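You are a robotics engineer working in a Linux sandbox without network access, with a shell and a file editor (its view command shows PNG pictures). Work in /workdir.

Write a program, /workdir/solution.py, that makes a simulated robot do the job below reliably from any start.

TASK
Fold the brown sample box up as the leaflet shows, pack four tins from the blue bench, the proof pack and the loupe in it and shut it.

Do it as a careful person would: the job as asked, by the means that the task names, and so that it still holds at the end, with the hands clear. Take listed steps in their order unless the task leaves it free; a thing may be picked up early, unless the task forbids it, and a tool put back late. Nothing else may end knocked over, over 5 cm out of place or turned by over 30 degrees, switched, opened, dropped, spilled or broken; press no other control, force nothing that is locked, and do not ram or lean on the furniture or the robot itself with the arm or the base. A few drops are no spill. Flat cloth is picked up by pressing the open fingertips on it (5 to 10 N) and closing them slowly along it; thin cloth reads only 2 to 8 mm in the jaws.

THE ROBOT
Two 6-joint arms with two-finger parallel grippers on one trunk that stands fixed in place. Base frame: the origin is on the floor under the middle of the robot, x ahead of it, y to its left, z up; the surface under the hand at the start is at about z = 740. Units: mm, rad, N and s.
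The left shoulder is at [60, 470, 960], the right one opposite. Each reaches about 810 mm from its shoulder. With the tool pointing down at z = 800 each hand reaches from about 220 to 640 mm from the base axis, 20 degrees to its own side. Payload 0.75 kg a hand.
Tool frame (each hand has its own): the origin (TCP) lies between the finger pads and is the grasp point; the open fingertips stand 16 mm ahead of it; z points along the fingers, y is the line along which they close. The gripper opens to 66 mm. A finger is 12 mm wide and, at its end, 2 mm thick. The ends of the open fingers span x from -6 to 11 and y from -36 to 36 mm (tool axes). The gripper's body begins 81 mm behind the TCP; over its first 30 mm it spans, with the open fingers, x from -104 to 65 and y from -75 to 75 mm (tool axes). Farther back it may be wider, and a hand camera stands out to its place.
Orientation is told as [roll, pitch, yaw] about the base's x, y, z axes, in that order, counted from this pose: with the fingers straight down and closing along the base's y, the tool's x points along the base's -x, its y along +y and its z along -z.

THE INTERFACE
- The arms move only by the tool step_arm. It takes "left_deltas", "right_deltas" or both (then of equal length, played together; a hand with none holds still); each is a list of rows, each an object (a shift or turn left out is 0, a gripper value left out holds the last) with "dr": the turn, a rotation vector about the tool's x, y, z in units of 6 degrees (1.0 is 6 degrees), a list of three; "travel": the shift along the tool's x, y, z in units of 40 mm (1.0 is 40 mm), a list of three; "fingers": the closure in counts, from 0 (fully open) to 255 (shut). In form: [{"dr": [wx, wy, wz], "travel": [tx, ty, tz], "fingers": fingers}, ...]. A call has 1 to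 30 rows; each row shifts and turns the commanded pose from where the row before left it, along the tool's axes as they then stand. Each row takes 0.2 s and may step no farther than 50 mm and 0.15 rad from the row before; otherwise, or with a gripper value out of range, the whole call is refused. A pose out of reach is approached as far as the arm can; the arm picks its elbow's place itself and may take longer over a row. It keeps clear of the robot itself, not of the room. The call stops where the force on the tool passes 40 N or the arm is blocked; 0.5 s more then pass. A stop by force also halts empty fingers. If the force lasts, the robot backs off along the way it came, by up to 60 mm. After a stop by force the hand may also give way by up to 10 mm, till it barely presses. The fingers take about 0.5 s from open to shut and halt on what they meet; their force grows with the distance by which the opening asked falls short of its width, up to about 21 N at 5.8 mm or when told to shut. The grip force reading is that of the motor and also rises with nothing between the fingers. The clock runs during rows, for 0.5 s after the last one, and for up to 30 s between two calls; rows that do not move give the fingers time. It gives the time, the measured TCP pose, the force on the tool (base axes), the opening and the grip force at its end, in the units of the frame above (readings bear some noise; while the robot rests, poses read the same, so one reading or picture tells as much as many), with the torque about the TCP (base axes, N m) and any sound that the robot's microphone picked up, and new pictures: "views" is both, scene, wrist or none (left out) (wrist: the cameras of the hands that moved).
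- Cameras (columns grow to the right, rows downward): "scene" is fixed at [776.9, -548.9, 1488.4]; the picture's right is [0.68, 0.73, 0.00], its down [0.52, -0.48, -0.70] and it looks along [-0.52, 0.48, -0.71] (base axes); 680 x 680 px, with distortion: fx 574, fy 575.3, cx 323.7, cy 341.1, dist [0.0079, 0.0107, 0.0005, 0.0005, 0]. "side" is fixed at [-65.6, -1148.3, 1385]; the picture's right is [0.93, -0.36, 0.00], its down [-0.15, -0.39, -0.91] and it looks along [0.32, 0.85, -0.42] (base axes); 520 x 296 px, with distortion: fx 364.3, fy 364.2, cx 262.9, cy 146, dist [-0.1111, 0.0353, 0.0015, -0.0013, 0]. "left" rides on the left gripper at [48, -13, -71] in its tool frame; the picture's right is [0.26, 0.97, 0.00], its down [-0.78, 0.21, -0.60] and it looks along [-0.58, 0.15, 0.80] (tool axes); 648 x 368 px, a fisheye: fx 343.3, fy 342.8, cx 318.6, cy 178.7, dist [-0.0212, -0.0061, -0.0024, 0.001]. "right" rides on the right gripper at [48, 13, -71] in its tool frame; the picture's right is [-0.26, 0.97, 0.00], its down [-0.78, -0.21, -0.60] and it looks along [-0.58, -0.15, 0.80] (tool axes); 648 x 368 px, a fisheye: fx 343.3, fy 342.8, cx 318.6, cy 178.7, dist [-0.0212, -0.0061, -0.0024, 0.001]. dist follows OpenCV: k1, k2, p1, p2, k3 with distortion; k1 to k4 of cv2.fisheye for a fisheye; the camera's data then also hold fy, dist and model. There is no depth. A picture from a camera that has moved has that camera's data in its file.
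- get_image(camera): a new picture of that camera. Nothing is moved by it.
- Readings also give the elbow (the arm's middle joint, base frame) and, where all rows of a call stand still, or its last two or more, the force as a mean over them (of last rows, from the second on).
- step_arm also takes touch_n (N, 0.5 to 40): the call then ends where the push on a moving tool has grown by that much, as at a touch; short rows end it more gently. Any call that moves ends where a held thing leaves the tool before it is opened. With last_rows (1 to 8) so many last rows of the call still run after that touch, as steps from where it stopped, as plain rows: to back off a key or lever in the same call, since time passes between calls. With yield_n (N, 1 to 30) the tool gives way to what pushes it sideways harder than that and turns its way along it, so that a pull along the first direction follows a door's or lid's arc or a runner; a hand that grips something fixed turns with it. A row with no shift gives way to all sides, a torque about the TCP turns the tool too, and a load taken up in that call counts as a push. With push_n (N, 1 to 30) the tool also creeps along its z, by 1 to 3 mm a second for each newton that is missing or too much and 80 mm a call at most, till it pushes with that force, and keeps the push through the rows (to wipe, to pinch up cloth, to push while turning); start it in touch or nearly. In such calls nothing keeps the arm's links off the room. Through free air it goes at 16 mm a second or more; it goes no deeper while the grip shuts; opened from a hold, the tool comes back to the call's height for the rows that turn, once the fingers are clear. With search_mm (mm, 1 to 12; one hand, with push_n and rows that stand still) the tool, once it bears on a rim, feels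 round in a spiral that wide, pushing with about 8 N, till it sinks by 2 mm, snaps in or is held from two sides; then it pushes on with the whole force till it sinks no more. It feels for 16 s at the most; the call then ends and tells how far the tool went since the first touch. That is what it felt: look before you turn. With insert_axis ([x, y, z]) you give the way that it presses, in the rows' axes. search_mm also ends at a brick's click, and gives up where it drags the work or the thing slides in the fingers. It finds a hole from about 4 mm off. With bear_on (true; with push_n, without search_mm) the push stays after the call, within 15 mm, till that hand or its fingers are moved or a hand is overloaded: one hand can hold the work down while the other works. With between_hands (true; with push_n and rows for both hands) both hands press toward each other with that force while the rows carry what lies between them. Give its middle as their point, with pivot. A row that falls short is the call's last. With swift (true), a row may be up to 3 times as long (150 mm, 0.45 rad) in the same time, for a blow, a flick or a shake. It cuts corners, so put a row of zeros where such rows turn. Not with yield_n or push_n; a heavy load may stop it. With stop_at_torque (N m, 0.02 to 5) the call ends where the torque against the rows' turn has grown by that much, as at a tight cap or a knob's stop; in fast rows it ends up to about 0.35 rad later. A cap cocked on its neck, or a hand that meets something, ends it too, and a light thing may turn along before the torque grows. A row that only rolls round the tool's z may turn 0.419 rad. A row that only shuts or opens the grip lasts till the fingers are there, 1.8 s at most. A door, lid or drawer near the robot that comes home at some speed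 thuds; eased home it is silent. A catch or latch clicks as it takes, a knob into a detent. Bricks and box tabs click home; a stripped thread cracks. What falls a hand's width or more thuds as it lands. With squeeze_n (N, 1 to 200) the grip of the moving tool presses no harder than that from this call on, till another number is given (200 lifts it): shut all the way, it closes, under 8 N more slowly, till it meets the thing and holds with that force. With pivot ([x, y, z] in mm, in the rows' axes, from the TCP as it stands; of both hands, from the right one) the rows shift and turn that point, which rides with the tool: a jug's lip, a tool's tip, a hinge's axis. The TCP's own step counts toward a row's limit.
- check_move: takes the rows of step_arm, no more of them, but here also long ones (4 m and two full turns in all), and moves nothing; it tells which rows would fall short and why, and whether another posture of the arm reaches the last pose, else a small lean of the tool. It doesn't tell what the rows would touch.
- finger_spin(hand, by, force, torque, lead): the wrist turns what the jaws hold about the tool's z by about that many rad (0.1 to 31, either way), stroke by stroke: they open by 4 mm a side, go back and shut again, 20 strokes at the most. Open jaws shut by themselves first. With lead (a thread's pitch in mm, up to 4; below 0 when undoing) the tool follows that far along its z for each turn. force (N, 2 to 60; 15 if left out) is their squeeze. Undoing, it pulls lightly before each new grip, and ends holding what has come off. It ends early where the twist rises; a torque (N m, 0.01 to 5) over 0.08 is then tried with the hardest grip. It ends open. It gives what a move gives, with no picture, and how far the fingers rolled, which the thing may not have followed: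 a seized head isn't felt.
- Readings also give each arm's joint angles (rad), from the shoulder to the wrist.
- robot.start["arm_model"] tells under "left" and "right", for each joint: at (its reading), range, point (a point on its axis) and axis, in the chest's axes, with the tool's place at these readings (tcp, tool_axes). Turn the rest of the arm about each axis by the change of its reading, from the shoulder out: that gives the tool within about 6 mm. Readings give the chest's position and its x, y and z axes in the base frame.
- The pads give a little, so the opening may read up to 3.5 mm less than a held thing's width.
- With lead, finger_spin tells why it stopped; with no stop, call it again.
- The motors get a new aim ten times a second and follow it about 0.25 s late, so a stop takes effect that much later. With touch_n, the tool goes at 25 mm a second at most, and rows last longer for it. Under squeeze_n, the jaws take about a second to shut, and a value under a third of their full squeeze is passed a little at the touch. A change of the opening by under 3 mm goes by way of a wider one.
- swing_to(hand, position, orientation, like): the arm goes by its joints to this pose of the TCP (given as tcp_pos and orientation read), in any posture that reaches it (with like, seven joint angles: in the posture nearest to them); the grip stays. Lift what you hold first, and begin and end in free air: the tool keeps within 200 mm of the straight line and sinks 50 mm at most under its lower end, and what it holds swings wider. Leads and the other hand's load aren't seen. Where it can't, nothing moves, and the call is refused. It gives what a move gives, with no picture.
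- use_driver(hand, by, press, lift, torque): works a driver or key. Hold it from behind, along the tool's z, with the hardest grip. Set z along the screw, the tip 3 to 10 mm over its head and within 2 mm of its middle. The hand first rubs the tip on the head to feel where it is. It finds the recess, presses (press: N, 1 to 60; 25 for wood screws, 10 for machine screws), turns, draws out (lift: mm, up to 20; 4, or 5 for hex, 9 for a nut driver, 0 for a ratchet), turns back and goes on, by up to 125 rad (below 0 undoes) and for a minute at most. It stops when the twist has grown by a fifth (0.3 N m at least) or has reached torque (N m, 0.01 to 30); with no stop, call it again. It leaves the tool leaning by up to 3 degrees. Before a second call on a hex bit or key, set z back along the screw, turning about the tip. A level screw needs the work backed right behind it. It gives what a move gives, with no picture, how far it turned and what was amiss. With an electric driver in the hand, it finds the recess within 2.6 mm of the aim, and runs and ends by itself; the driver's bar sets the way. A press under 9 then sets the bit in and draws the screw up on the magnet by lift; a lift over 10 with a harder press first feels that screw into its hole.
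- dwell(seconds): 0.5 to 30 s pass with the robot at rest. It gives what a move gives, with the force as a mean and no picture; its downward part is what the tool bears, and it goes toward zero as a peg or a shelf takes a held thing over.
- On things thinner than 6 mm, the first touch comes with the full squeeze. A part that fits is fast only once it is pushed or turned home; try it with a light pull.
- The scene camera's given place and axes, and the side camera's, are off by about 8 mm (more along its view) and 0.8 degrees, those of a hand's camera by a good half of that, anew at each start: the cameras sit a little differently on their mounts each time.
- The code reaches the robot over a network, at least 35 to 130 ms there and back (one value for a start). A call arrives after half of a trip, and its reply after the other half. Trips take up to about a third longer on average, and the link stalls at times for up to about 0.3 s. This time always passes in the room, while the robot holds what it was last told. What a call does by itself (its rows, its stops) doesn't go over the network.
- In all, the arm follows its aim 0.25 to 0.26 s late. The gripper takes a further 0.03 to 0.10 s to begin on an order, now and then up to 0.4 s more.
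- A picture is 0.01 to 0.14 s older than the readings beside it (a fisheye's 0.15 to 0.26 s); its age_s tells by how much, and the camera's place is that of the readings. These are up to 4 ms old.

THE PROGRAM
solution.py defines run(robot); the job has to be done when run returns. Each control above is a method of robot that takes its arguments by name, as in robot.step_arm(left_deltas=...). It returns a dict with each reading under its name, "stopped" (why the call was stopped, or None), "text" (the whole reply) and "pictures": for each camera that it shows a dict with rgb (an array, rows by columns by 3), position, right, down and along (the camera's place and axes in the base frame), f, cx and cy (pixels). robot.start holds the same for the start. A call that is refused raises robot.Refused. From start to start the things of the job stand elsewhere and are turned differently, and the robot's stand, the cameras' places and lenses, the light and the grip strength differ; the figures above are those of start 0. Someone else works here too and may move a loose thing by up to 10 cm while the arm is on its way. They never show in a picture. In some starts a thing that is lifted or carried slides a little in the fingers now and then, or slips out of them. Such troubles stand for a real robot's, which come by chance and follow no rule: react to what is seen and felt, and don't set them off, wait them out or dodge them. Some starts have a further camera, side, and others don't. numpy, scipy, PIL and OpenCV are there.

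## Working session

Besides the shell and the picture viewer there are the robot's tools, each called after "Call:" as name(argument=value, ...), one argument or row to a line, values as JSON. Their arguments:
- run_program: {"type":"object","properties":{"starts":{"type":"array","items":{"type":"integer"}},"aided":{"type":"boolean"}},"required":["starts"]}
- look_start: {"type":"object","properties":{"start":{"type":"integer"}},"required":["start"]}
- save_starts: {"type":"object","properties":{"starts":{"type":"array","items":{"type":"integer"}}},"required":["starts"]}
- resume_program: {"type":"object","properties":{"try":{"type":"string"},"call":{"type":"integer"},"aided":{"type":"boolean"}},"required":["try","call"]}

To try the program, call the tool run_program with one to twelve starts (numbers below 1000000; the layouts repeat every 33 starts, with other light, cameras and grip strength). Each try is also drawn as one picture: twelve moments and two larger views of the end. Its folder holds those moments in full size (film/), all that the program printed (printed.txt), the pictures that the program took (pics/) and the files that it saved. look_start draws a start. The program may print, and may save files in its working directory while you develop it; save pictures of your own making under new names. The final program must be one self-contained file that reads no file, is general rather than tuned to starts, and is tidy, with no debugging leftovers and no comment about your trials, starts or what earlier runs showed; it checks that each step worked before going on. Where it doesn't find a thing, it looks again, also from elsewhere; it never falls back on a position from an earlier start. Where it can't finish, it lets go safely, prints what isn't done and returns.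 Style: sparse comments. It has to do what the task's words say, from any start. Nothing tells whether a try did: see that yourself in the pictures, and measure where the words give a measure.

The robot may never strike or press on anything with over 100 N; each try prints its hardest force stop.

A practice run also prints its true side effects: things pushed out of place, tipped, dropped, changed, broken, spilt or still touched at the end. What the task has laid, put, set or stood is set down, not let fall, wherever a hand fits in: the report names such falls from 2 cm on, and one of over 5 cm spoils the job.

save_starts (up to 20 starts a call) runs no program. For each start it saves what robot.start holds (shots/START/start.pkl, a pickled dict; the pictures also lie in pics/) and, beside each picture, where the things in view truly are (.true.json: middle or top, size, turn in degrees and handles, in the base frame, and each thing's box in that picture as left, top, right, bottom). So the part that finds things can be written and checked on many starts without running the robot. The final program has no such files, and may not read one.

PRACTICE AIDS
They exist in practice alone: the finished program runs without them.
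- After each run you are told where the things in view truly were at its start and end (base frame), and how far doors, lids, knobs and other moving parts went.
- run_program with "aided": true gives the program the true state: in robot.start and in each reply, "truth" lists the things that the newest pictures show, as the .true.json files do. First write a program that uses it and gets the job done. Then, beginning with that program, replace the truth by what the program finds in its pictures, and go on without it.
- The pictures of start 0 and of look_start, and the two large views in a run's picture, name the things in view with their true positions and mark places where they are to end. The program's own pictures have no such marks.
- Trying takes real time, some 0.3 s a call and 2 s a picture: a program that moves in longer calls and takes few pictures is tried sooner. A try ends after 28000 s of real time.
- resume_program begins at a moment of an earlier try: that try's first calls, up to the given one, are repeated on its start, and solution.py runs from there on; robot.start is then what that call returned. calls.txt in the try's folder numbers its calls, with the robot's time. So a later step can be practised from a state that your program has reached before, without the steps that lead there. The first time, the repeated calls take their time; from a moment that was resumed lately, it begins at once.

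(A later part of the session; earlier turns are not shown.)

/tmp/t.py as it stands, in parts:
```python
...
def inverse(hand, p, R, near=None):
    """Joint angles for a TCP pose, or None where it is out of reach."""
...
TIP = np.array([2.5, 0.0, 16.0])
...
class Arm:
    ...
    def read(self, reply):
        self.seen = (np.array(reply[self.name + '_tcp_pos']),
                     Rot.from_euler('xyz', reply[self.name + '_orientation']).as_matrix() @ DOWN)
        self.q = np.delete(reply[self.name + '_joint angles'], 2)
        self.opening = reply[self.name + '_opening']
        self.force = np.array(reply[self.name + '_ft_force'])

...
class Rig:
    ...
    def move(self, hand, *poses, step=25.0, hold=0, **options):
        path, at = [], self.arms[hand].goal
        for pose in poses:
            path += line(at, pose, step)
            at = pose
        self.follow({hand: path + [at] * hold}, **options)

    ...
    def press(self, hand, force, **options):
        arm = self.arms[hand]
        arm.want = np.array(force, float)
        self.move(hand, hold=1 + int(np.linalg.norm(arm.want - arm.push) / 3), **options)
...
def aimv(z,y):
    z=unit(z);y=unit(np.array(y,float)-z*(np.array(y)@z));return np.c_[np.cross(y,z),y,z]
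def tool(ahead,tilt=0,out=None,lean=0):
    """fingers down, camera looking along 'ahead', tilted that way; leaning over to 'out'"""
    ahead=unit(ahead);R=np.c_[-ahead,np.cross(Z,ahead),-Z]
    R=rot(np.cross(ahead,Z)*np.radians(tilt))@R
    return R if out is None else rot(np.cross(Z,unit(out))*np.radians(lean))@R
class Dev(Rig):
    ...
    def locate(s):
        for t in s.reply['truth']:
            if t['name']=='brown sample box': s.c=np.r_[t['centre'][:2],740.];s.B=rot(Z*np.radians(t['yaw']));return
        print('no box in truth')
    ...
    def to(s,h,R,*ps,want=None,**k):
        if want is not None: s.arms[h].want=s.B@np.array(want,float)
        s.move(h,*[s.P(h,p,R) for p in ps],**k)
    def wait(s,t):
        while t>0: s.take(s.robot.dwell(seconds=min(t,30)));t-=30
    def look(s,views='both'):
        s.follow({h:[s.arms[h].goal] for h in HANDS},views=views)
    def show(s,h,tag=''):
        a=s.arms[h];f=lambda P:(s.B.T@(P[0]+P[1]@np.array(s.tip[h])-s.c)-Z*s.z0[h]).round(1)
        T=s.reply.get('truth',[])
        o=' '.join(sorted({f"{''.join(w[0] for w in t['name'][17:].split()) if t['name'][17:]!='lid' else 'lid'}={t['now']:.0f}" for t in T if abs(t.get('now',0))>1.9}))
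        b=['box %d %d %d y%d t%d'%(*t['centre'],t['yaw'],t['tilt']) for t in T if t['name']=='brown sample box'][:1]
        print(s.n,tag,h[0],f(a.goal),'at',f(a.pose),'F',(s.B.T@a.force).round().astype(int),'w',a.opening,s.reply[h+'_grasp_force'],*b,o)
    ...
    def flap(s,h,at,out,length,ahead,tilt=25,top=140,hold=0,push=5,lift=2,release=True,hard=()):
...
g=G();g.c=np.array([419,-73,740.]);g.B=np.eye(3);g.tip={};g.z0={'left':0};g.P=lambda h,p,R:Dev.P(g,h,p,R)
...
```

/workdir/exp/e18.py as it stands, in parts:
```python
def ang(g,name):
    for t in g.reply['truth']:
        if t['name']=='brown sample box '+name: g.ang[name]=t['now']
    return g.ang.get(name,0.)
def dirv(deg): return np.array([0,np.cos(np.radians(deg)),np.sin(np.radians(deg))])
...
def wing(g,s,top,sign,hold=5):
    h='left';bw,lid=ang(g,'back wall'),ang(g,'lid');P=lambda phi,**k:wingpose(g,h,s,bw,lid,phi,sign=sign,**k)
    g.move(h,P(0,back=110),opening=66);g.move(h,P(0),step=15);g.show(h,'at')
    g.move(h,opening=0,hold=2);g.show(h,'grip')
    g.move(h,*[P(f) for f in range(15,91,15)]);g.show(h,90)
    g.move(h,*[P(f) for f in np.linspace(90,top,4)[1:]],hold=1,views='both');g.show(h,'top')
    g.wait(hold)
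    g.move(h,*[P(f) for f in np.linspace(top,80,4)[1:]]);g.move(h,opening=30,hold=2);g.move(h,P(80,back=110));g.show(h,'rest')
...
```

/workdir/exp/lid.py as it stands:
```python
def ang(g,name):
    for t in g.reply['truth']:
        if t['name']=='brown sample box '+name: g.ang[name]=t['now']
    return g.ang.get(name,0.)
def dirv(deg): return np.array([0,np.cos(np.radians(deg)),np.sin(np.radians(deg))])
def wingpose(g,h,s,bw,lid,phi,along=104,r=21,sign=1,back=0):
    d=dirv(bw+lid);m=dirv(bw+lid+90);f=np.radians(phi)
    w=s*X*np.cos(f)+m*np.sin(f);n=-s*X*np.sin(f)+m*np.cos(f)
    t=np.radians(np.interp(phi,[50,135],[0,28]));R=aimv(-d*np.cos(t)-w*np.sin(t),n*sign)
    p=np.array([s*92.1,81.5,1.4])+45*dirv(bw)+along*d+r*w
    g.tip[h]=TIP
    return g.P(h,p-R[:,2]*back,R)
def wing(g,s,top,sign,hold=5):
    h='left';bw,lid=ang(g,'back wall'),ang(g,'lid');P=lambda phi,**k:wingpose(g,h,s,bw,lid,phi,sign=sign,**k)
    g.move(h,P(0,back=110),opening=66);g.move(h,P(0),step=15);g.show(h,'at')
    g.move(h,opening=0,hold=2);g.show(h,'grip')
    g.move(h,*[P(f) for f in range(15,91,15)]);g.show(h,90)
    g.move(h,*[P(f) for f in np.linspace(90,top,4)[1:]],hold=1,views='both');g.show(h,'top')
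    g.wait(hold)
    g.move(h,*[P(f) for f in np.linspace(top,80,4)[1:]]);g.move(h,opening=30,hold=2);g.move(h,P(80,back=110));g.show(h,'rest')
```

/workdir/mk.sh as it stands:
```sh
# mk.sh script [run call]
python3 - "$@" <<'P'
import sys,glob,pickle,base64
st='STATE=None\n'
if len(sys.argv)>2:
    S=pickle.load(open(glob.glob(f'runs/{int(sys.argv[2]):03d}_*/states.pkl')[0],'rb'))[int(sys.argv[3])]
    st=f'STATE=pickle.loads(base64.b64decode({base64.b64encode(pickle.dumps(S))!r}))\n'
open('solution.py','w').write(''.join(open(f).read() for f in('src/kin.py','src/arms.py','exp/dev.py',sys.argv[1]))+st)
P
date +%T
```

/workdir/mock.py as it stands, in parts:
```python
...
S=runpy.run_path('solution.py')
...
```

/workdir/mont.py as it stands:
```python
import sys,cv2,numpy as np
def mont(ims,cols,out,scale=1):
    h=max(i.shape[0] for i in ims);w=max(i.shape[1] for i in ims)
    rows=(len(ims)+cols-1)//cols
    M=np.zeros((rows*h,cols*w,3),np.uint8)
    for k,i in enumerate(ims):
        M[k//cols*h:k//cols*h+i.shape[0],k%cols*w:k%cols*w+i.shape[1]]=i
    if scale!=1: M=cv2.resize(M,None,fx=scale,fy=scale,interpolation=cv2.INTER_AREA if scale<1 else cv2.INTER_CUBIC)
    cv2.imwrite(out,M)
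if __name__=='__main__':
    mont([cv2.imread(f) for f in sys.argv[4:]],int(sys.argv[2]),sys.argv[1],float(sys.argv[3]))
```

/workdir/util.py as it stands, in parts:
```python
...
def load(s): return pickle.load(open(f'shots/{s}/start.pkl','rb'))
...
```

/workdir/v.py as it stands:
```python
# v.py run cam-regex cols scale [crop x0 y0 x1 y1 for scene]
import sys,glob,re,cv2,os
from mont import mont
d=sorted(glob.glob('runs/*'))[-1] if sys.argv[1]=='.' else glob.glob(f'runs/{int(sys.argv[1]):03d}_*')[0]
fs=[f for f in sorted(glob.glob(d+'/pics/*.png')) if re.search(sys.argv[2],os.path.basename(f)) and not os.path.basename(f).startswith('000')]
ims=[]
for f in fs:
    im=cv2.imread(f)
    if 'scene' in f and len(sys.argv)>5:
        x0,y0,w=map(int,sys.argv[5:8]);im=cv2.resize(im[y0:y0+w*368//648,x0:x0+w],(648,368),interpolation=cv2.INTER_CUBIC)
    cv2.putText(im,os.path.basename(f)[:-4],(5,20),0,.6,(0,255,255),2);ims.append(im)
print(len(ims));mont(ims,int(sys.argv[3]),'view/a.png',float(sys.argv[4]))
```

Call:
resume_program(
  try="029_start24",
  call=117,
  aided=true,
)

```text
start 24: the program ran to its end; ended at 235 s after 3 calls; force stops 0; side effects: ink box front is still touched; ink box inner is still touched; picture: runs/030_start24/film.png
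truly, at the start (base frame, mm): brown sample box middle [358.0, -62.0, 741.0], turned -2.0 degrees; tin middle [462.0, -279.0, 749.0], turned -76.0 degrees; brown sample box inside top [358.0, -60.0, 743.0], turned -2.0 degrees; tin middle [549.0, -331.0, 749.0], turned 8.0 degrees; tin middle [270.0, 390.0, 749.0], turned 169.0 degrees; tin middle [610.0, 250.0, 749.0], turned -110.0 degrees; proof pack middle [386.0, -320.0, 749.0], turned 150.0 degrees; loupe middle [537.0, 337.0, 749.0], turned 175.0 degrees; brown sample box inner wall middle [353.0, -217.0, 741.0], turned to 0.0 degrees (shut 90.0, open 0.0); brown sample box wall top middle [354.0, -192.0, 741.0], turned to -0.0 degrees (shut 90.0, open 0.0); brown sample box front wall middle [355.0, -166.0, 741.0], turned to -0.0 degrees (shut 90.0, open 0.0); brown sample box lid middle [363.0, 141.0, 741.0], turned to 0.0 degrees (shut 90.0, open 0.0); brown sample box left lid wing middle [254.0, 147.0, 741.0], turned to 0.0 degrees (shut 90.0, open 0.0); brown sample box back wall middle [360.0, 42.0, 741.0], turned to -0.0 degrees (shut 90.0, open 0.0); brown sample box right front ear middle [474.0, -172.0, 741.0], turned to -0.0 degrees (shut 90.0, open 0.0); brown sample box left back ear middle [242.0, 45.0, 741.0], turned to 0.0 degrees (shut 90.0, open 0.0)
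truly, at the end (base frame, mm): brown sample box middle [409.0, -46.0, 741.0], turned -1.0 degrees; tin middle [462.0, -280.0, 749.0], turned -76.0 degrees; brown sample box inside top [409.0, -44.0, 743.0], turned -1.0 degrees; tin middle [549.0, -331.0, 749.0], turned 8.0 degrees; tin middle [270.0, 390.0, 749.0], turned 169.0 degrees; tin middle [610.0, 250.0, 749.0], turned -110.0 degrees; proof pack middle [386.0, -320.0, 749.0], turned 150.0 degrees; loupe middle [537.0, 337.0, 749.0], turned 175.0 degrees; brown sample box inner wall middle [408.0, -121.0, 764.0], turned to 89.3 degrees (shut 90.0, open 0.0); brown sample box front wall middle [408.0, -128.0, 764.0], turned to 90.0 degrees (shut 90.0, open 0.0); brown sample box wall top middle [408.0, -124.0, 786.0], turned to 91.3 degrees (shut 90.0, open 0.0); brown sample box right front ear middle [476.0, -126.0, 764.0], turned to 89.6 degrees (shut 90.0, open 0.0); brown sample box left back ear middle [334.0, 49.0, 763.0], turned to 52.5 degrees (shut 90.0, open 0.0); brown sample box back wall middle [410.0, 58.0, 741.0], turned to 0.0 degrees (shut 90.0, open 0.0); brown sample box left side middle [313.0, -45.0, 764.0], turned to 91.7 degrees (shut 90.0, open 0.0); brown sample box right side middle [505.0, -48.0, 764.0], turned to 89.9 degrees (shut 90.0, open 0.0)
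truly, parts that move: brown sample box inner wall turns from 90 (shut) to 0 (open) degrees: 0 at the start, 0 to 89.4 on the way, 89.3 at the end; brown sample box wall top turns from 90 (shut) to 0 (open) degrees: -0 at the start, -0 to 91.3 on the way, 91.3 at the end; brown sample box front wall turns from 90 (shut) to 0 (open) degrees: -0 at the start, -0 to 90 on the way, 90 at the end; brown sample box lid turns from 90 (shut) to 0 (open) degrees: 0 at the start, 0 to 0 on the way, 0 at the end; brown sample box left lid wing turns from 90 (shut) to 0 (open) degrees: 0 at the start, 0 to 0 on the way, 0 at the end; brown sample box back wall turns from 90 (shut) to 0 (open) degrees: -0 at the start, -0.2 to 0.4 on the way, 0 at the end; brown sample box right front ear turns from 90 (shut) to 0 (open) degrees: -0 at the start, -0 to 89.6 on the way, 89.6 at the end; brown sample box left back ear turns from 90 (shut) to 0 (open) degrees: 0 at the start, -0.4 to 105.9 on the way, 52.5 at the end
120  r [ -0.1 -75.2  15. ] at [  0.3 -77.5  16.9] F [-7 -8 13] w 8.5 32.2 box 409 -46 741 y-1 t0 fw=90 iw=89 lbe=52 ls=92 rfe=90 rs=90 wt=91
EXC Trouble("a pose is out of the left arm's reach") [323, 349, 308, 259, 215, 190, 153]
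120  l [105.9 118.3  70. ] at [-50.8  85.3  68.5] F [ 1 -2 -6] w 66.0 0.1 box 409 -46 741 y-1 t0 fw=90 iw=89 lbe=52 ls=92 rfe=90 rs=90 wt=91
120  r [ -0.1 -75.2  15. ] at [  0.3 -77.5  16.9] F [-7 -8 13] w 8.5 32.2 box 409 -46 741 y-1 t0 fw=90 iw=89 lbe=52 ls=92 rfe=90 rs=90 wt=91
```

```bash
cd /workdir && cat mock.py
```

```text
# kinematic stand-in for dry runs: python3 mock.py [start]
import sys,runpy,pickle,numpy as np,io,contextlib
from scipy.spatial.transform import Rotation as Rot
S=runpy.run_path('solution.py')
class Mock:
    class Refused(Exception):pass
    def __init__(s,n):
        s.start=pickle.load(open(f'shots/{n}/start.pkl','rb'));s.start['truth']=__import__('util').truth(n);s.r=dict(s.start);s.calls=0
        s.aim={h:S['Arm'](h,s.start).aim for h in S['HANDS']}
    def step_arm(s,**k):
        s.calls+=1;r=dict(s.r);r['stopped']=None
        for h in S['HANDS']:
            for row in k.get(h+'_deltas',[]):
                p,R=s.aim[h];t=np.array(row['travel'])*40;d=np.array(row['dr'])*np.radians(6)
                if np.linalg.norm(t)>50 or np.linalg.norm(d)>.15: raise s.Refused('too far')
                s.aim[h]=(p+R@t,R@S['rot'](d))
                if 'fingers' in row: r[h+'_opening']=round(66*(1-row['fingers']/255),1)
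                q=S['inverse'](h,*s.aim[h],near=np.delete(r[h+'_joint angles'],2))
                q=q+S['SAG']*S['gravity'](h,q);p,R=S['chain'](h,q)[:2]
                r[h+'_tcp_pos']=p;r[h+'_orientation']=Rot.from_matrix(R@S['DOWN']).as_euler('xyz');r[h+'_joint angles']=np.insert(q,2,0)
        s.r=r;return r
    def dwell(s,**k): return s.r
m=Mock(int(sys.argv[1]) if len(sys.argv)>1 else 24)
with contextlib.redirect_stdout(io.StringIO()): S['run'](m)
print('dry run ok, calls',m.calls)
```

```bash
cd /workdir && python3 - <<'E'
s=open('mock.py').read()
s=s.replace("    def step_arm","""        if S.get('STATE'):
            T=S['STATE']
            for h,a in T['arms'].items():
                s.aim[h]=a['aim'];s.r.update({h+'_tcp_pos':a['seen'][0],h+'_orientation':Rot.from_matrix(a['seen'][1]@S['DOWN']).as_euler('xyz'),h+'_joint angles':np.insert(a['q'],2,0)})
            s.r['truth']=[dict(name='brown sample box',centre=T['c'],yaw=np.degrees(np.arctan2(T['B'][1,0],T['B'][0,0])),tilt=0)]+[dict(name='brown sample box '+k,now=v) for k,v in S.get('MOCK',{}).items()]
            s.start=dict(s.r)
    def step_arm""")
open('mock.py','w').write(s)
E
cat >> exp/lid.py <<'E'
MOCK={'back wall':48}
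def ear2(g,h,su,sv,sign,top=112,tilt=20):
    def P(phi,up=0):
        f=np.radians(phi);w=np.array([-su*np.sin(f),sv*np.cos(f),0]);t=np.radians(tilt)
        R=aimv(-Z*np.cos(t)-w*np.sin(t),np.cross(Z,w)*sign);g.tip[h]=TIP
        return g.P(h,np.array([su*96.3,sv*78.2,20+up])+w*28,R)
    g.move(h,P(0,55),opening=44);g.move(h,P(0),step=15);g.move(h,opening=0,hold=2);g.show(h,'grip')
    g.move(h,*[P(f) for f in np.linspace(0,top,9)[1:]],hold=1);g.show(h,'top')
    g.move(h,P(85),P(60));g.move(h,opening=25,hold=1);g.move(h,P(60,55));g.show(h,'rest')
E
cat exp/lid.py > exp/e18.py; cat >> exp/e18.py <<'E'
def script(g):
    h='left'
    ear2(g,h,1,1,1);g.locate()
    R=g.flap(h,[0,81.5],[0,1,0],233.5,[1,0,0],tilt=0,top=98,push=3,lift=.5,release=False,hold=3);g.look();g.show(h)
    arc=lambda th,r:np.array([0,81.5,1.4])+r*dirv(th)
    g.to(h,R,arc(75,224),arc(55,224),arc(42,228),arc(45,270),want=[0,0,0]);g.look();g.show(h,'rest')
    wing(g,1,120,-1)
    wing(g,-1,140,-1);g.look()
E
sh mk.sh exp/e18.py 30 120; python3 mock.py 2>&1 | tail -22 | cut -c1-150
```

```text
23:00:34
    except Exception as e: print('EXC',repr(e)[:300],[f.lineno for f in traceback.extract_tb(e.__traceback__)]);g.show('left');g.show('right');assert 
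                                                                                                                                                      
AssertionError: Traceback (most recent call last):
  File "solution.py", line 323, in run
    try: script(g)
         ~~~~~~^^^
  File "solution.py", line 357, in script
    ear2(g,h,1,1,1);g.locate()
    ~~~~^^^^^^^^^^^
  File "solution.py", line 353, in ear2
    g.move(h,*[P(f) for f in np.linspace(0,top,9)[1:]],hold=1);g.show(h,'top')
    ~~~~~~^^^^^^^^^^^^^^^^^^^^^^^^^^^^^^^^^^^^^^^^^^^^^^^^^^^^
  File "solution.py", line 215, in move
    self.follow({hand: path + [at] * hold}, **options)
    ~~~~~~~~~~~^^^^^^^^^^^^^^^^^^^^^^^^^^^^^^^^^^^^^^^
  File "solution.py", line 190, in follow
    rows[hand + '_deltas'] = [arm.row(paths[hand][min(i, len(paths[hand]) - 1)], openings[i])
                              ~~~~~~~^^^^^^^^^^^^^^^^^^^^^^^^^^^^^^^^^^^^^^^^^^^^^^^^^^^^^^^^
  File "solution.py", line 153, in row
    raise Trouble(f'a pose is out of the {self.name} arm\'s reach')
<run_path>.Trouble: a pose is out of the left arm's reach
```

```bash
cd /workdir && sed -i 's/ear2(g,h,1,1,1)/ear2(g,h,1,1,-1)/' exp/e18.py; sh mk.sh exp/e18.py 30 120; python3 mock.py 2>&1 | grep -v '~\|\^' | tail -12 | cut -c1-150
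```

```text
23:00:39
  File "solution.py", line 357, in script
    ear2(g,h,1,1,-1);g.locate()
  File "solution.py", line 353, in ear2
    g.move(h,*[P(f) for f in np.linspace(0,top,9)[1:]],hold=1);g.show(h,'top')
  File "solution.py", line 215, in move
    self.follow({hand: path + [at] * hold}, **options)
  File "solution.py", line 190, in follow
    rows[hand + '_deltas'] = [arm.row(paths[hand][min(i, len(paths[hand]) - 1)], openings[i])
  File "solution.py", line 153, in row
    raise Trouble(f'a pose is out of the {self.name} arm\'s reach')
<run_path>.Trouble: a pose is out of the left arm's reach
```

```bash
cd /workdir && sed -i "s/raise Trouble(f'a pose is out of the {self.name} arm\\\\'s reach')/raise Trouble(f'out of the {self.name} arm\\\\'s reach: {pose[0].round()}, {q}')/" src/arms.py && grep -n "reach" src/arms.py; for sg in -1 1; do sed -i "s/ear2(g,h,1,1,-\?1)/ear2(g,h,1,1,$sg)/" exp/e18.py; sh mk.sh exp/e18.py 30 120; python3 mock.py 2>&1 | tail -2 | cut -c1-150; done
```

```text
71:            raise Trouble(f'out of the {self.name} arm\'s reach: {pose[0].round()}, {q}')
116:            short = [str(v) for k, v in self.reply.items() if 'out of reach' in k]
23:00:47
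<run_path>.Trouble: out of the left arm's reach: [486.  -3. 777.], [ 0.93453103  1.31081748  0.30854602 -0.32171738  1.38080464  1.17686167]

23:00:48
<run_path>.Trouble: out of the left arm's reach: [493.  31. 775.], [0.78484071 0.9357541  1.0712833  0.03397608 0.78657373 3.05145205]
```

```bash
cd /workdir && sed -i "s/ear2(g,h,1,1,1)/ear2(g,h,1,1,-1,108,28)/" exp/e18.py; sh mk.sh exp/e18.py 30 120; python3 mock.py 2>&1 | grep -A1 'in script\|Trouble:\|dry' | cut -c1-150
```

```text
23:00:54
  File "solution.py", line 357, in script
    ear2(g,h,1,1,-1,108,28);g.locate()
--
<run_path>.Trouble: out of the left arm's reach: [485.  -6. 777.], [ 0.98371552  1.33164454  0.30630044 -0.47627268  1.37621444  1.34388089]

--
  File "solution.py", line 357, in script
    ear2(g,h,1,1,-1,108,28);g.locate()
--
<run_path>.Trouble: out of the left arm's reach: [485.  -6. 777.], [ 0.98371552  1.33164454  0.30630044 -0.47627268  1.37621444  1.34388089]
```

```bash
cd /workdir; sed -i "s/    ear2(g,h,1,1,-1,108,28)/    a=g.arms['right'];g.press('right',[0,0,0]);g.move('right',(a.goal[0]+[-48,28,0],a.goal[1]),step=8);g.press('right',[0,0,-8]);g.locate();g.c=g.c if g.c[0]<400 else g.c+[-48,28,0]\n    ear2(g,h,1,1,-1,110,15)/; s/110,15);g.locate()/110,15)/" exp/e18.py; sh mk.sh exp/e18.py 30 120; python3 mock.py 2>&1 | grep -A1 'in script\|Trouble:\|dry' | cut -c1-150
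```

```text
23:01:06
dry run ok, calls 45
```

Call:
resume_program(
  try="030_start24",
  call=120,
  aided=true,
)

```text
start 24: the program ran to its end; ended at 301 s after 30 calls; force stops 1, the hardest at 50 N; side effects: ink box front is still touched; ink box inner is still touched; picture: runs/031_start24/film.png
truly, at the start (base frame, mm): brown sample box middle [358.0, -62.0, 741.0], turned -2.0 degrees; tin middle [462.0, -279.0, 749.0], turned -76.0 degrees; brown sample box inside top [358.0, -60.0, 743.0], turned -2.0 degrees; tin middle [549.0, -331.0, 749.0], turned 8.0 degrees; tin middle [270.0, 390.0, 749.0], turned 169.0 degrees; tin middle [610.0, 250.0, 749.0], turned -110.0 degrees; proof pack middle [386.0, -320.0, 749.0], turned 150.0 degrees; loupe middle [537.0, 337.0, 749.0], turned 175.0 degrees; brown sample box inner wall middle [353.0, -217.0, 741.0], turned to 0.0 degrees (shut 90.0, open 0.0); brown sample box wall top middle [354.0, -192.0, 741.0], turned to -0.0 degrees (shut 90.0, open 0.0); brown sample box front wall middle [355.0, -166.0, 741.0], turned to -0.0 degrees (shut 90.0, open 0.0); brown sample box lid middle [363.0, 141.0, 741.0], turned to 0.0 degrees (shut 90.0, open 0.0); brown sample box left lid wing middle [254.0, 147.0, 741.0], turned to 0.0 degrees (shut 90.0, open 0.0); brown sample box back wall middle [360.0, 42.0, 741.0], turned to -0.0 degrees (shut 90.0, open 0.0); brown sample box right front ear middle [474.0, -172.0, 741.0], turned to -0.0 degrees (shut 90.0, open 0.0); brown sample box left back ear middle [242.0, 45.0, 741.0], turned to 0.0 degrees (shut 90.0, open 0.0)
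truly, at the end (base frame, mm): brown sample box middle [358.0, -20.0, 742.0], turned -1.0 degrees; tin middle [462.0, -280.0, 749.0], turned -76.0 degrees; brown sample box inside top [358.0, -18.0, 743.0], turned -1.0 degrees; tin middle [549.0, -331.0, 749.0], turned 8.0 degrees; tin middle [270.0, 390.0, 749.0], turned 169.0 degrees; tin middle [610.0, 250.0, 749.0], turned -110.0 degrees; proof pack middle [386.0, -320.0, 749.0], turned 150.0 degrees; loupe middle [537.0, 337.0, 749.0], turned 175.0 degrees; brown sample box inner wall middle [358.0, -95.0, 764.0], turned to 89.4 degrees (shut 90.0, open 0.0); brown sample box front wall middle [357.0, -101.0, 764.0], turned to 89.9 degrees (shut 90.0, open 0.0); brown sample box wall top middle [357.0, -98.0, 787.0], turned to 91.2 degrees (shut 90.0, open 0.0); brown sample box right front ear middle [425.0, -99.0, 764.0], turned to 89.6 degrees (shut 90.0, open 0.0); brown sample box left front ear middle [290.0, -98.0, 763.0], turned to 89.6 degrees (shut 90.0, open 0.0); brown sample box lid flap middle [361.0, 278.0, 742.0], turned to -0.0 degrees (shut 90.0, open 0.0); brown sample box right side middle [455.0, -21.0, 764.0], turned to 89.8 degrees (shut 90.0, open 0.0); brown sample box left side middle [262.0, -19.0, 764.0], turned to 91.6 degrees (shut 90.0, open 0.0)
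truly, parts that move: brown sample box inner wall turns from 90 (shut) to 0 (open) degrees: 0 at the start, 0 to 89.4 on the way, 89.4 at the end; brown sample box wall top turns from 90 (shut) to 0 (open) degrees: -0 at the start, -0 to 91.3 on the way, 91.2 at the end; brown sample box front wall turns from 90 (shut) to 0 (open) degrees: -0 at the start, -0 to 90.1 on the way, 89.9 at the end; brown sample box lid turns from 90 (shut) to 0 (open) degrees: 0 at the start, 0 to 0 on the way, -0 at the end; brown sample box left lid wing turns from 90 (shut) to 0 (open) degrees: 0 at the start, 0 to 0 on the way, 0 at the end; brown sample box back wall turns from 90 (shut) to 0 (open) degrees: -0 at the start, -0.2 to 0.2 on the way, 0 at the end; brown sample box right front ear turns from 90 (shut) to 0 (open) degrees: -0 at the start, -0 to 89.6 on the way, 89.6 at the end; brown sample box left back ear turns from 90 (shut) to 0 (open) degrees: 0 at the start, 0 to 52.6 on the way, 52.5 at the end
126 grip l [ 96.3 106.2  20. ] at [ 96.3 107.9  16.2] F [0 0 6] w 2.0 32.4 box 360 -18 742 y-1 t0 fw=90 iw=89 lfe=90 rs=90 wt=91
127 top l [70.  68.6 20. ] at [61.9 62.4 16.5] F [-10  10   3] w 2.0 32.3 box 359 -18 742 y-1 t0 fw=90 iw=89 lfe=90 ls=92 rbe=108 rs=89 wt=91
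130 rest l [72.1 92.2 75. ] at [73.1 92.4 72.7] F [ 1 -2 -8] w 24.8 0.0 box 361 -19 742 y-1 t0 fw=90 iw=89 lfe=90 ls=92 rbe=54 rs=90 wt=91
144 60 l [ -0.  194.3 196.7] at [ -2.2 187.9 194. ] F [-7  8 -3] w 66.0 0.0 box 360 -20 741 y-1 t0 fw=90 iw=89 lfe=90 ls=92 rbe=54 rs=90 wt=91
145 top l [  0.   50.3 223.7] at [ -2.7  46.3 220.6] F [-9 15 -4] w 66.0 0.0 box 359 -20 741 y-1 t0 fw=90 iw=89 lfe=90 ls=92 rbe=54 rs=90 wt=91
147  l [  0.   50.3 223.7] at [ -2.6  46.  220.6] F [-8 11 -3] w 66.0 0.1 box 359 -20 741 y-1 t0 fw=90 iw=89 lbe=52 ls=92 rbe=54 rs=90 wt=91
149 rest l [ -0.  272.4 192.3] at [  1.4 273.5 190.1] F [ 2 -1 -5] w 66.0 0.0 box 359 -20 741 y-1 t0 fw=90 iw=89 lfe=90 ls=92 rfe=90 rs=90 wt=91
EXC Trouble('stopped in row 13 (left hand): the force on the tool passed its limit at 50 N (the readings are from after the stop); the commanded pose is now the measured one') [323, 362, 340, 215, 206]
150  l [113.1 340.5   1.4] at [ 93.2 320.   53.3] F [2 2 3] w 66.0 0.0 box 358 -20 742 y-1 t0 fw=90 iw=89 lfe=90 ls=92 rfe=90 rs=90 wt=91
150  r [ -0.1 -75.2  15. ] at [ -1.9 -79.5  16.5] F [-1 -2  0] w 8.5 32.1 box 358 -20 742 y-1 t0 fw=90 iw=89 lfe=90 ls=92 rfe=90 rs=90 wt=91
```

```bash
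cd /workdir && python3 v.py . 'scene|left' 4 .6 100 200 420
```

```text
4
```

View /workdir/view/a.png

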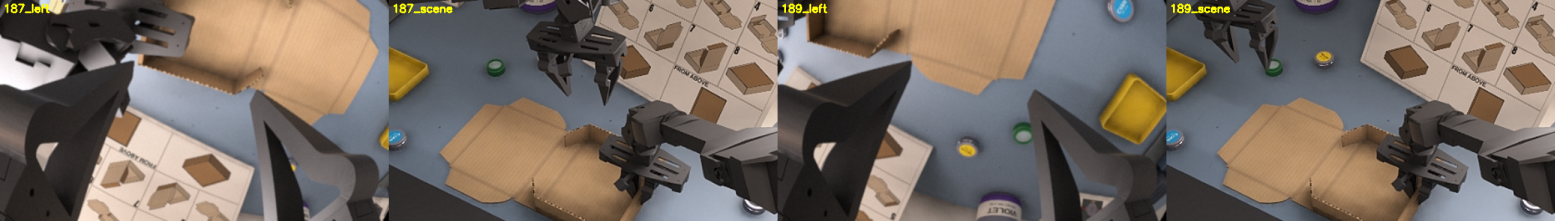

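```bash
cd /workdir && cat > st.py <<'E'
# st.py run hand first last : fingertip goal/pose/force per call
import sys,glob,pickle,runpy,numpy as np
d=glob.glob(f'runs/{int(sys.argv[1]):03d}_*')[0];S=runpy.run_path(d+'/solution.py');T=pickle.load(open(d+'/states.pkl','rb'));h=sys.argv[2]
for n in range(int(sys.argv[3]),int(sys.argv[4])+1):
    t=T[n];a=S['Arm'].__new__(S['Arm']);a.__dict__.update(t['arms'][h])
    f=lambda P:(t['B'].T@(P[0]+P[1]@t['tip'][h]-t['c'])-[0,0,t['z0'][h]]).round(1)
    print(n,f(a.goal),f(a.pose),'want',(t['B'].T@a.want).round(1),'F',(t['B'].T@a.force).round())
E
python3 st.py 31 left 132 143; python3 st.py 25 right 60 71
```

```text
132 [  0. 322.  12.] [ -0.3 324.6  10.3] want [0. 0. 0.] F [ 2. -0.  3.]
133 [ -0. 322.   0.] [ -2.2 326.4  -0.9] want [ 0.  0. -4.] F [-4.  3. 19.]
134 [ -0. 315.   0.] [ -1.8 326.2  -0.8] want [ 0. -3. -2.] F [-14.  17.  21.]
135 [ -0. 315.   0.] [ -0.5 323.1  -0.9] want [ 0. -3.  0.] F [-9. 13. 15.]
136 [ -0. 315.   7.] [ -0.5 308.5   6.6] want [ 0. -3.  0.] F [ 1.  0. -8.]
137 [ -0. 317.   6.] [  0.5 319.    4.3] want [0. 0. 0.] F [ 6. -3. -4.]
138 [ -0. 317.   0.] [ -2.1 320.5  -0.5] want [ 0.  0. -4.] F [-4.  3. 18.]
139 [  0. 314.   0.] [ -1.6 320.5  -0.8] want [ 0. -3. -3.] F [-13.  15.  22.]
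140 [  0. 314.   0.] [ -1.7 320.5  -0.8] want [ 0. -3. -1.] F [-11.  14.  18.]
141 [  0. 314.   0.] [ -1.5 320.3  -0.9] want [ 0. -3.  1.] F [-10.  13.  18.]
142 [ -0.  286.6 106.2] [ -0.8 278.9 105.3] want [ 0.  -3.   0.5] F [ 1. -0. -7.]
143 [ -0.  282.  116.2] [ -1.5 274.1 115.3] want [ 0.  -3.   0.5] F [ 1.  0. -7.]
60 [ -10.  -181.8   75. ] [ -11.4 -181.5   73.9] want [0. 0. 0.] F [10.  6. -4.]
61 [ -10.  -181.8   12. ] [ -13.2 -183.2   10.4] want [0. 0. 0.] F [0. 0. 4.]
62 [ -10.  -181.8    0. ] [ -14.8 -184.6    0. ] want [ 0.  0. -4.] F [-1. -3. 20.]
63 [ -10.  -174.8    0. ] [ -12.6 -178.1   -0.2] want [ 0.  4. -2.] F [-10. -13.  15.]
64 [ -10.  -174.8    0. ] [ -12.4 -176.6    0. ] want [0. 4. 0.] F [ -6. -10.  10.]
65 [ -10.  -174.8    7. ] [ -12.  -176.     3.4] want [0. 4. 0.] F [ 4. -3. -8.]
66 [ -10.  -176.8    6. ] [ -11.6 -177.8    4.2] want [0. 0. 0.] F [10.  6. -6.]
67 [ -10.  -176.8    0. ] [ -12.3 -179.     0.1] want [ 0.  0. -4.] F [-4. -4. 16.]
68 [ -10.  -173.8    0. ] [ -12.2 -178.2   -0.1] want [ 0.  4. -3.] F [-13. -17.  18.]
69 [ -10.  -173.8    0. ] [ -11.6 -176.2   -0.1] want [ 0.  4. -1.] F [-11. -15.  12.]
70 [ -10.  -173.8    0. ] [ -11.5 -176.1   -0.1] want [0. 4. 1.] F [-10. -14.  11.]
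71 [ -10.  -160.6   46. ] [ -11.4 -161.6   44.4] want [0. 4. 1.] F [-2. -8. -7.]
```

```bash
cd /workdir
cat >> exp/lid.py <<'E'
def tipat(g,h):
    p,R=g.arms[h].pose;return g.B.T@(p+R@g.tip[h]-g.c)-Z*g.z0[h]
def anchor(g,h,R,p):
    a=g.arms[h];a.goal=g.P(h,p,R);a.q_goal=inverse(h,a.goal[0]+a.trim,a.goal[1],near=a.q_goal)
def slide(g,h,R,e,out,push,start):
    g.to(h,R,e+out*start+Z*6,step=4,want=0*Z,hold=1)
    for _ in range(3):
        miss=e+out*start+Z*6-tipat(g,h)
        if np.linalg.norm(miss)<1.2: break
        g.arms[h].trim+=g.B@miss*.7;g.move(h,hold=1)
    g.to(h,R,e+out*start,step=3,want=-2*Z,hold=1)
    p=tipat(g,h);z0=p[2];down=1;log=[((p-e)@out,p[2])]
    for k in range(7):
        a=np.r_[p[:2],z0];anchor(g,h,R,a)
        g.to(h,R,a-out*1.5,want=-push*out-down*Z,hold=1)
        q=tipat(g,h);gap=(q-e)@out;log.append((gap,q[2]));z0=min(z0,q[2])
        if q[2]>z0+.9: down+=1.5
        elif (p-q)@out<.5:
            if gap<2: break
            down-=1.5
        p=q
    print('  slide',np.round(log,1).tolist(),down,g.arms[h].trim.round(1))
    return np.r_[q[:2],z0]
def catch(g,h,R,e,out,push=5,strokes=2):
    g.to(h,R,e+out*7+Z*75,opening=66);g.to(h,R,e+out*6+Z*14,step=12)
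    for k in range(strokes):
        p=slide(g,h,R,e,out,push,5 if k==0 else 3);anchor(g,h,R,p)
        g.to(h,R,p+Z*7,step=3,want=-push*out+Z,hold=1);q=tipat(g,h);print('  lifted',((q-e)@out).round(1),q[2].round(1))
E
cat exp/lid.py > exp/e18.py; cat >> exp/e18.py <<'E'
def script(g):
    h='left';g.locate();R=tool(X,0,Y,10);g.tip[h]=np.array([2.5,33,16.])
    catch(g,h,R,Y*315,Y,4,1)
    arc=lambda th,r:np.array([0,81.5,1.4])+r*dirv(th)
    g.to(h,R,arc(10,232),arc(20,231),arc(30,229),step=8,want=[0,-4,0]);g.show(h)
    g.to(h,R,arc(45,226),arc(60,220),step=8,want=[0,-2,0]);g.show(h)
    g.to(h,R,arc(75,215),arc(88,215),arc(100,215),step=12,want=[0,-1,0],hold=1);g.wait(3);g.look();g.show(h)
    g.to(h,R,arc(75,215),arc(55,220),arc(42,228),arc(45,270),want=[0,0,0]);g.look();g.show(h,'rest')
    assert ang(g,'back wall')>30
    wing(g,1,120,-1)
    wing(g,-1,140,-1);g.look()
E
sh mk.sh exp/e18.py 31 130; python3 mock.py 2>&1 | grep -A1 'in script\|Trouble:\|dry\|Error' | cut -c1-150
```

```text
23:04:45
dry run ok, calls 38
```

Call:
resume_program(
  try="031_start24",
  call=130,
  aided=true,
)

```text
start 24: the program ran to its end; ended at 291 s after 19 calls; force stops 0; side effects: ink box front is still touched; ink box inner is still touched; picture: runs/032_start24/film.png
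truly, at the start (base frame, mm): brown sample box middle [358.0, -62.0, 741.0], turned -2.0 degrees; tin middle [462.0, -279.0, 749.0], turned -76.0 degrees; brown sample box inside top [358.0, -60.0, 743.0], turned -2.0 degrees; tin middle [549.0, -331.0, 749.0], turned 8.0 degrees; tin middle [270.0, 390.0, 749.0], turned 169.0 degrees; tin middle [610.0, 250.0, 749.0], turned -110.0 degrees; proof pack middle [386.0, -320.0, 749.0], turned 150.0 degrees; loupe middle [537.0, 337.0, 749.0], turned 175.0 degrees; brown sample box inner wall middle [353.0, -217.0, 741.0], turned to 0.0 degrees (shut 90.0, open 0.0); brown sample box wall top middle [354.0, -192.0, 741.0], turned to -0.0 degrees (shut 90.0, open 0.0); brown sample box front wall middle [355.0, -166.0, 741.0], turned to -0.0 degrees (shut 90.0, open 0.0); brown sample box lid middle [363.0, 141.0, 741.0], turned to 0.0 degrees (shut 90.0, open 0.0); brown sample box left lid wing middle [254.0, 147.0, 741.0], turned to 0.0 degrees (shut 90.0, open 0.0); brown sample box back wall middle [360.0, 42.0, 741.0], turned to -0.0 degrees (shut 90.0, open 0.0); brown sample box right front ear middle [474.0, -172.0, 741.0], turned to -0.0 degrees (shut 90.0, open 0.0); brown sample box left back ear middle [242.0, 45.0, 741.0], turned to 0.0 degrees (shut 90.0, open 0.0)
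truly, at the end (base frame, mm): brown sample box middle [360.0, -21.0, 741.0], turned -1.0 degrees; tin middle [462.0, -280.0, 749.0], turned -76.0 degrees; brown sample box inside top [360.0, -19.0, 743.0], turned -1.0 degrees; tin middle [549.0, -331.0, 749.0], turned 8.0 degrees; tin middle [270.0, 390.0, 749.0], turned 169.0 degrees; tin middle [610.0, 250.0, 749.0], turned -110.0 degrees; proof pack middle [386.0, -320.0, 749.0], turned 150.0 degrees; loupe middle [537.0, 337.0, 749.0], turned 175.0 degrees; brown sample box inner wall middle [358.0, -96.0, 764.0], turned to 89.5 degrees (shut 90.0, open 0.0); brown sample box front wall middle [358.0, -102.0, 764.0], turned to 90.0 degrees (shut 90.0, open 0.0); brown sample box wall top middle [358.0, -99.0, 786.0], turned to 91.2 degrees (shut 90.0, open 0.0); brown sample box left front ear middle [291.0, -98.0, 763.0], turned to 89.6 degrees (shut 90.0, open 0.0); brown sample box right side middle [456.0, -22.0, 764.0], turned to 89.8 degrees (shut 90.0, open 0.0); brown sample box left side middle [264.0, -19.0, 764.0], turned to 91.6 degrees (shut 90.0, open 0.0); brown sample box back wall middle [362.0, 84.0, 741.0], turned to 0.0 degrees (shut 90.0, open 0.0); brown sample box right back ear middle [437.0, 71.0, 764.0], turned to 54.3 degrees (shut 90.0, open 0.0)
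truly, parts that move: brown sample box inner wall turns from 90 (shut) to 0 (open) degrees: 0 at the start, 0 to 89.5 on the way, 89.5 at the end; brown sample box wall top turns from 90 (shut) to 0 (open) degrees: -0 at the start, -0 to 91.3 on the way, 91.2 at the end; brown sample box front wall turns from 90 (shut) to 0 (open) degrees: -0 at the start, -0 to 90.3 on the way, 90 at the end; brown sample box lid turns from 90 (shut) to 0 (open) degrees: 0 at the start, 0 to 1.2 on the way, -0 at the end; brown sample box left lid wing turns from 90 (shut) to 0 (open) degrees: 0 at the start, 0 to 0 on the way, 0 at the end; brown sample box back wall turns from 90 (shut) to 0 (open) degrees: -0 at the start, -0.2 to 0.2 on the way, 0 at the end; brown sample box right front ear turns from 90 (shut) to 0 (open) degrees: -0 at the start, -0 to -0 on the way, -0 at the end; brown sample box left back ear turns from 90 (shut) to 0 (open) degrees: 0 at the start, 0 to 52.6 on the way, 52.5 at the end
  slide [[5.5, -0.6], [5.6, -0.7], [-4.3, 0.0], [-7.1, 0.0], [-7.4, -0.1]] -0.5 [ 0.1 -2.   2.7]
  lifted -8.7 6.7
143  l [ -0.  279.8 115.9] at [ -2.7 267.8 118.4] F [ 1 -1 -6] w 66.0 0.0 box 360 -21 741 y-1 t0 fw=90 iw=89 lfe=90 ls=92 rs=90 wt=91
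144  l [  0.  191.5 191.9] at [ -2.6 184.1 192.4] F [-7  7 -1] w 66.0 0.1 box 360 -21 741 y-1 t0 fw=90 iw=89 lfe=90 ls=92 rbe=54 rs=90 wt=91
147  l [  0.   44.2 213.1] at [ -3.   38.8 212.4] F [-8 10 -4] w 66.0 0.1 box 360 -21 741 y-1 t0 fw=90 iw=90 lbe=52 ls=92 rbe=54 rs=90 wt=91
149 rest l [ -0.  272.4 192.3] at [  1.4 271.1 193.4] F [ 2 -2 -6] w 66.0 0.0 box 360 -21 741 y-1 t0 fw=90 iw=90 lfe=90 ls=92 rbe=54 rs=90 wt=91
EXC AssertionError() [323, 391]
149  l [ -0.  272.4 192.3] at [  1.4 271.1 193.4] F [ 2 -2 -6] w 66.0 0.0 box 360 -21 741 y-1 t0 fw=90 iw=90 lfe=90 ls=92 rbe=54 rs=90 wt=91
149  r [ -0.1 -74.2  15. ] at [ -1.5 -79.4  16.4] F [1 0 2] w 8.5 32.4 box 360 -21 741 y-1 t0 fw=90 iw=90 lfe=90 ls=92 rbe=54 rs=90 wt=91
```

```bash
cd /workdir && python3 v.py . 'scene' 3 .7 80 150 460
```

```text
2
```

View /workdir/view/a.png

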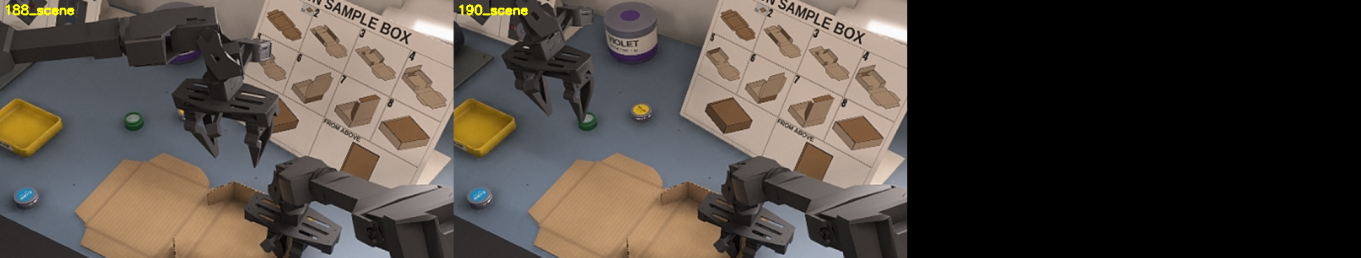

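```bash
cd /workdir && sed -i "s/    catch(g,h,R,Y\*315,Y,4,1)/    g.press('right',[0,3.5,-20]);g.locate();catch(g,h,R,Y*315,Y,6,1);g.show(h)/; s/want=\[0,-4,0\]/want=[0,-5,0]/" exp/e18.py; sh mk.sh exp/e18.py 31 130
```

```text
23:07:23
```

Call:
resume_program(
  try="031_start24",
  call=130,
  aided=true,
)

```text
start 24: the program ran to its end; ended at 291 s after 18 calls; force stops 0; side effects: ink box front is still touched; ink box inner is still touched; picture: runs/033_start24/film.png
truly, at the start (base frame, mm): brown sample box middle [358.0, -62.0, 741.0], turned -2.0 degrees; tin middle [462.0, -279.0, 749.0], turned -76.0 degrees; brown sample box inside top [358.0, -60.0, 743.0], turned -2.0 degrees; tin middle [549.0, -331.0, 749.0], turned 8.0 degrees; tin middle [270.0, 390.0, 749.0], turned 169.0 degrees; tin middle [610.0, 250.0, 749.0], turned -110.0 degrees; proof pack middle [386.0, -320.0, 749.0], turned 150.0 degrees; loupe middle [537.0, 337.0, 749.0], turned 175.0 degrees; brown sample box inner wall middle [353.0, -217.0, 741.0], turned to 0.0 degrees (shut 90.0, open 0.0); brown sample box wall top middle [354.0, -192.0, 741.0], turned to -0.0 degrees (shut 90.0, open 0.0); brown sample box front wall middle [355.0, -166.0, 741.0], turned to -0.0 degrees (shut 90.0, open 0.0); brown sample box lid middle [363.0, 141.0, 741.0], turned to 0.0 degrees (shut 90.0, open 0.0); brown sample box left lid wing middle [254.0, 147.0, 741.0], turned to 0.0 degrees (shut 90.0, open 0.0); brown sample box back wall middle [360.0, 42.0, 741.0], turned to -0.0 degrees (shut 90.0, open 0.0); brown sample box right front ear middle [474.0, -172.0, 741.0], turned to -0.0 degrees (shut 90.0, open 0.0); brown sample box left back ear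 middle [242.0, 45.0, 741.0], turned to 0.0 degrees (shut 90.0, open 0.0)
truly, at the end (base frame, mm): brown sample box middle [361.0, -19.0, 741.0], turned -1.0 degrees; tin middle [462.0, -280.0, 749.0], turned -76.0 degrees; brown sample box inside top [361.0, -17.0, 743.0], turned -1.0 degrees; tin middle [549.0, -331.0, 749.0], turned 8.0 degrees; tin middle [270.0, 390.0, 749.0], turned 169.0 degrees; tin middle [610.0, 250.0, 749.0], turned -110.0 degrees; proof pack middle [386.0, -320.0, 749.0], turned 150.0 degrees; loupe middle [537.0, 337.0, 749.0], turned 175.0 degrees; brown sample box inner wall middle [359.0, -94.0, 764.0], turned to 89.4 degrees (shut 90.0, open 0.0); brown sample box front wall middle [359.0, -100.0, 764.0], turned to 90.2 degrees (shut 90.0, open 0.0); brown sample box wall top middle [359.0, -97.0, 786.0], turned to 91.3 degrees (shut 90.0, open 0.0); brown sample box left front ear middle [292.0, -96.0, 763.0], turned to 89.7 degrees (shut 90.0, open 0.0); brown sample box right side middle [457.0, -21.0, 764.0], turned to 89.8 degrees (shut 90.0, open 0.0); brown sample box left side middle [265.0, -17.0, 764.0], turned to 91.3 degrees (shut 90.0, open 0.0); brown sample box back wall middle [363.0, 85.0, 741.0], turned to -0.0 degrees (shut 90.0, open 0.0); brown sample box right back ear middle [439.0, 72.0, 764.0], turned to 54.3 degrees (shut 90.0, open 0.0)
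truly, parts that move: brown sample box inner wall turns from 90 (shut) to 0 (open) degrees: 0 at the start, 0 to 89.4 on the way, 89.4 at the end; brown sample box wall top turns from 90 (shut) to 0 (open) degrees: -0 at the start, -0 to 91.3 on the way, 91.3 at the end; brown sample box front wall turns from 90 (shut) to 0 (open) degrees: -0 at the start, -0 to 90.4 on the way, 90.2 at the end; brown sample box lid turns from 90 (shut) to 0 (open) degrees: 0 at the start, 0 to 1.4 on the way, 0 at the end; brown sample box left lid wing turns from 90 (shut) to 0 (open) degrees: 0 at the start, 0 to 0.1 on the way, 0.1 at the end; brown sample box back wall turns from 90 (shut) to 0 (open) degrees: -0 at the start, -0 to -0 on the way, -0 at the end; brown sample box right front ear turns from 90 (shut) to 0 (open) degrees: -0 at the start, -0 to -0 on the way, -0 at the end; brown sample box left back ear turns from 90 (shut) to 0 (open) degrees: 0 at the start, 0 to 52.5 on the way, 52.5 at the end
  slide [[5.2, -0.8], [4.9, -0.9], [-3.3, -1.0], [-3.2, -1.1]] -0.5 [ 0.2 -1.5  2.9]
  lifted -3.8 6.1
141  l [ -4.2 311.8   5.9] at [ -2.8 311.2   6.1] F [ 4  9 -9] w 66.0 0.7 box 361 -20 741 y-1 t0 fw=90 iw=89 ls=92 rs=90 wt=91
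142  l [ -0.  279.8 115.9] at [ -3.7 265.2 118.8] F [ 1  0 -7] w 66.0 0.1 box 361 -19 741 y-1 t0 fw=90 iw=89 ls=91 rs=90 wt=91
143  l [  0.  191.5 191.9] at [ -1.7 184.6 193. ] F [-7  6 -2] w 66.0 0.0 box 361 -19 741 y-1 t0 fw=90 iw=89 lbe=52 ls=91 rbe=54 rs=90 wt=91
146  l [  0.   44.2 213.1] at [ -1.   39.9 212.9] F [1 0 2] w 66.0 0.0 box 361 -19 741 y-1 t0 fw=90 iw=89 lbe=52 ls=91 rbe=54 rs=90 wt=91
148 rest l [ -0.  272.4 192.3] at [  0.6 271.7 193.7] F [ 2 -1 -6] w 66.0 0.1 box 361 -19 741 y-1 t0 fw=90 iw=89 lfe=90 ls=91 rbe=54 rs=90 wt=91
EXC AssertionError() [323, 391]
148  l [ -0.  272.4 192.3] at [  0.6 271.7 193.7] F [ 2 -1 -6] w 66.0 0.1 box 361 -19 741 y-1 t0 fw=90 iw=89 lfe=90 ls=91 rbe=54 rs=90 wt=91
148  r [ -0.1 -74.2  15. ] at [ -0.4 -77.6  16.3] F [ 1 -4 15] w 8.5 31.7 box 361 -19 741 y-1 t0 fw=90 iw=89 lfe=90 ls=91 rbe=54 rs=90 wt=91
```

```bash
cd /workdir && python3 - <<'E'
s=open('exp/lid.py').read()
a=s.index('def ear2');b=s.index('def tipat')
s=s[:a]+'''def ear2(g,h,su,sv,sign,top=112,tilt=20,first=0,hold=0):
    def P(phi,up=0):
        f=np.radians(phi);w=np.array([-su*np.sin(f),sv*np.cos(f),0]);t=np.radians(np.interp(phi,[90,150],[tilt,-8]))
        R=aimv(-Z*np.cos(t)-w*np.sin(t),np.cross(Z,w)*sign);g.tip[h]=TIP
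        return g.P(h,np.array([su*96.3,sv*78.2,27+up])+w*42,R)
    g.move(h,P(first,45),opening=40);g.move(h,P(first),step=15);g.move(h,opening=0,hold=2);g.show(h,'grip')
    g.move(h,*[P(f) for f in np.linspace(first,top,9)[1:]],hold=1);g.show(h,'top');g.wait(hold)
    g.move(h,*[P(f) for f in np.linspace(top,top*.58,5)[1:]]);g.move(h,opening=25,hold=1);g.move(h,P(top*.58,45));g.show(h,'rest')
'''+s[b:]
open('exp/lid.py','w').write(s)
t=open('exp/e18.py').read();t=t[t.index('def script'):]
t=t.replace("h='left';g.locate();","h='left';g.press('right',[0,0,-20]);g.locate();ear2(g,h,1,1,-1,155,15,54,8);ear2(g,h,-1,1,-1,155,0,53,8);").replace('arc(10,232),arc(20,231),arc(30,229)','arc(10,229),arc(20,228),arc(30,227)').replace('arc(45,226)','arc(45,224)')
open('exp/e18.py','w').write(s+t)
E
cat > dry.sh <<'E'
python3 mock.py 2>&1 | grep -A1 'in script\|Trouble:\|dry\|Error' | cut -c1-170 | head -8
E
sh mk.sh exp/e18.py 31 130; sh dry.sh
```

```text
23:09:57
  File "solution.py", line 384, in script
    h='left';g.press('right',[0,0,-20]);g.locate();ear2(g,h,1,1,-1,155,15,54,8);ear2(g,h,-1,1,-1,155,0,53,8);R=tool(X,0,Y,10);g.tip[h]=np.array([2.5,33,16.])
--
<run_path>.Trouble: out of the left arm's reach: [284.  29. 784.], [ 1.10242625  0.6483424   1.57150281 -0.00401386  0.78816069 -3.11423781]

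--
AssertionError: Traceback (most recent call last):
  File "solution.py", line 323, in run
```

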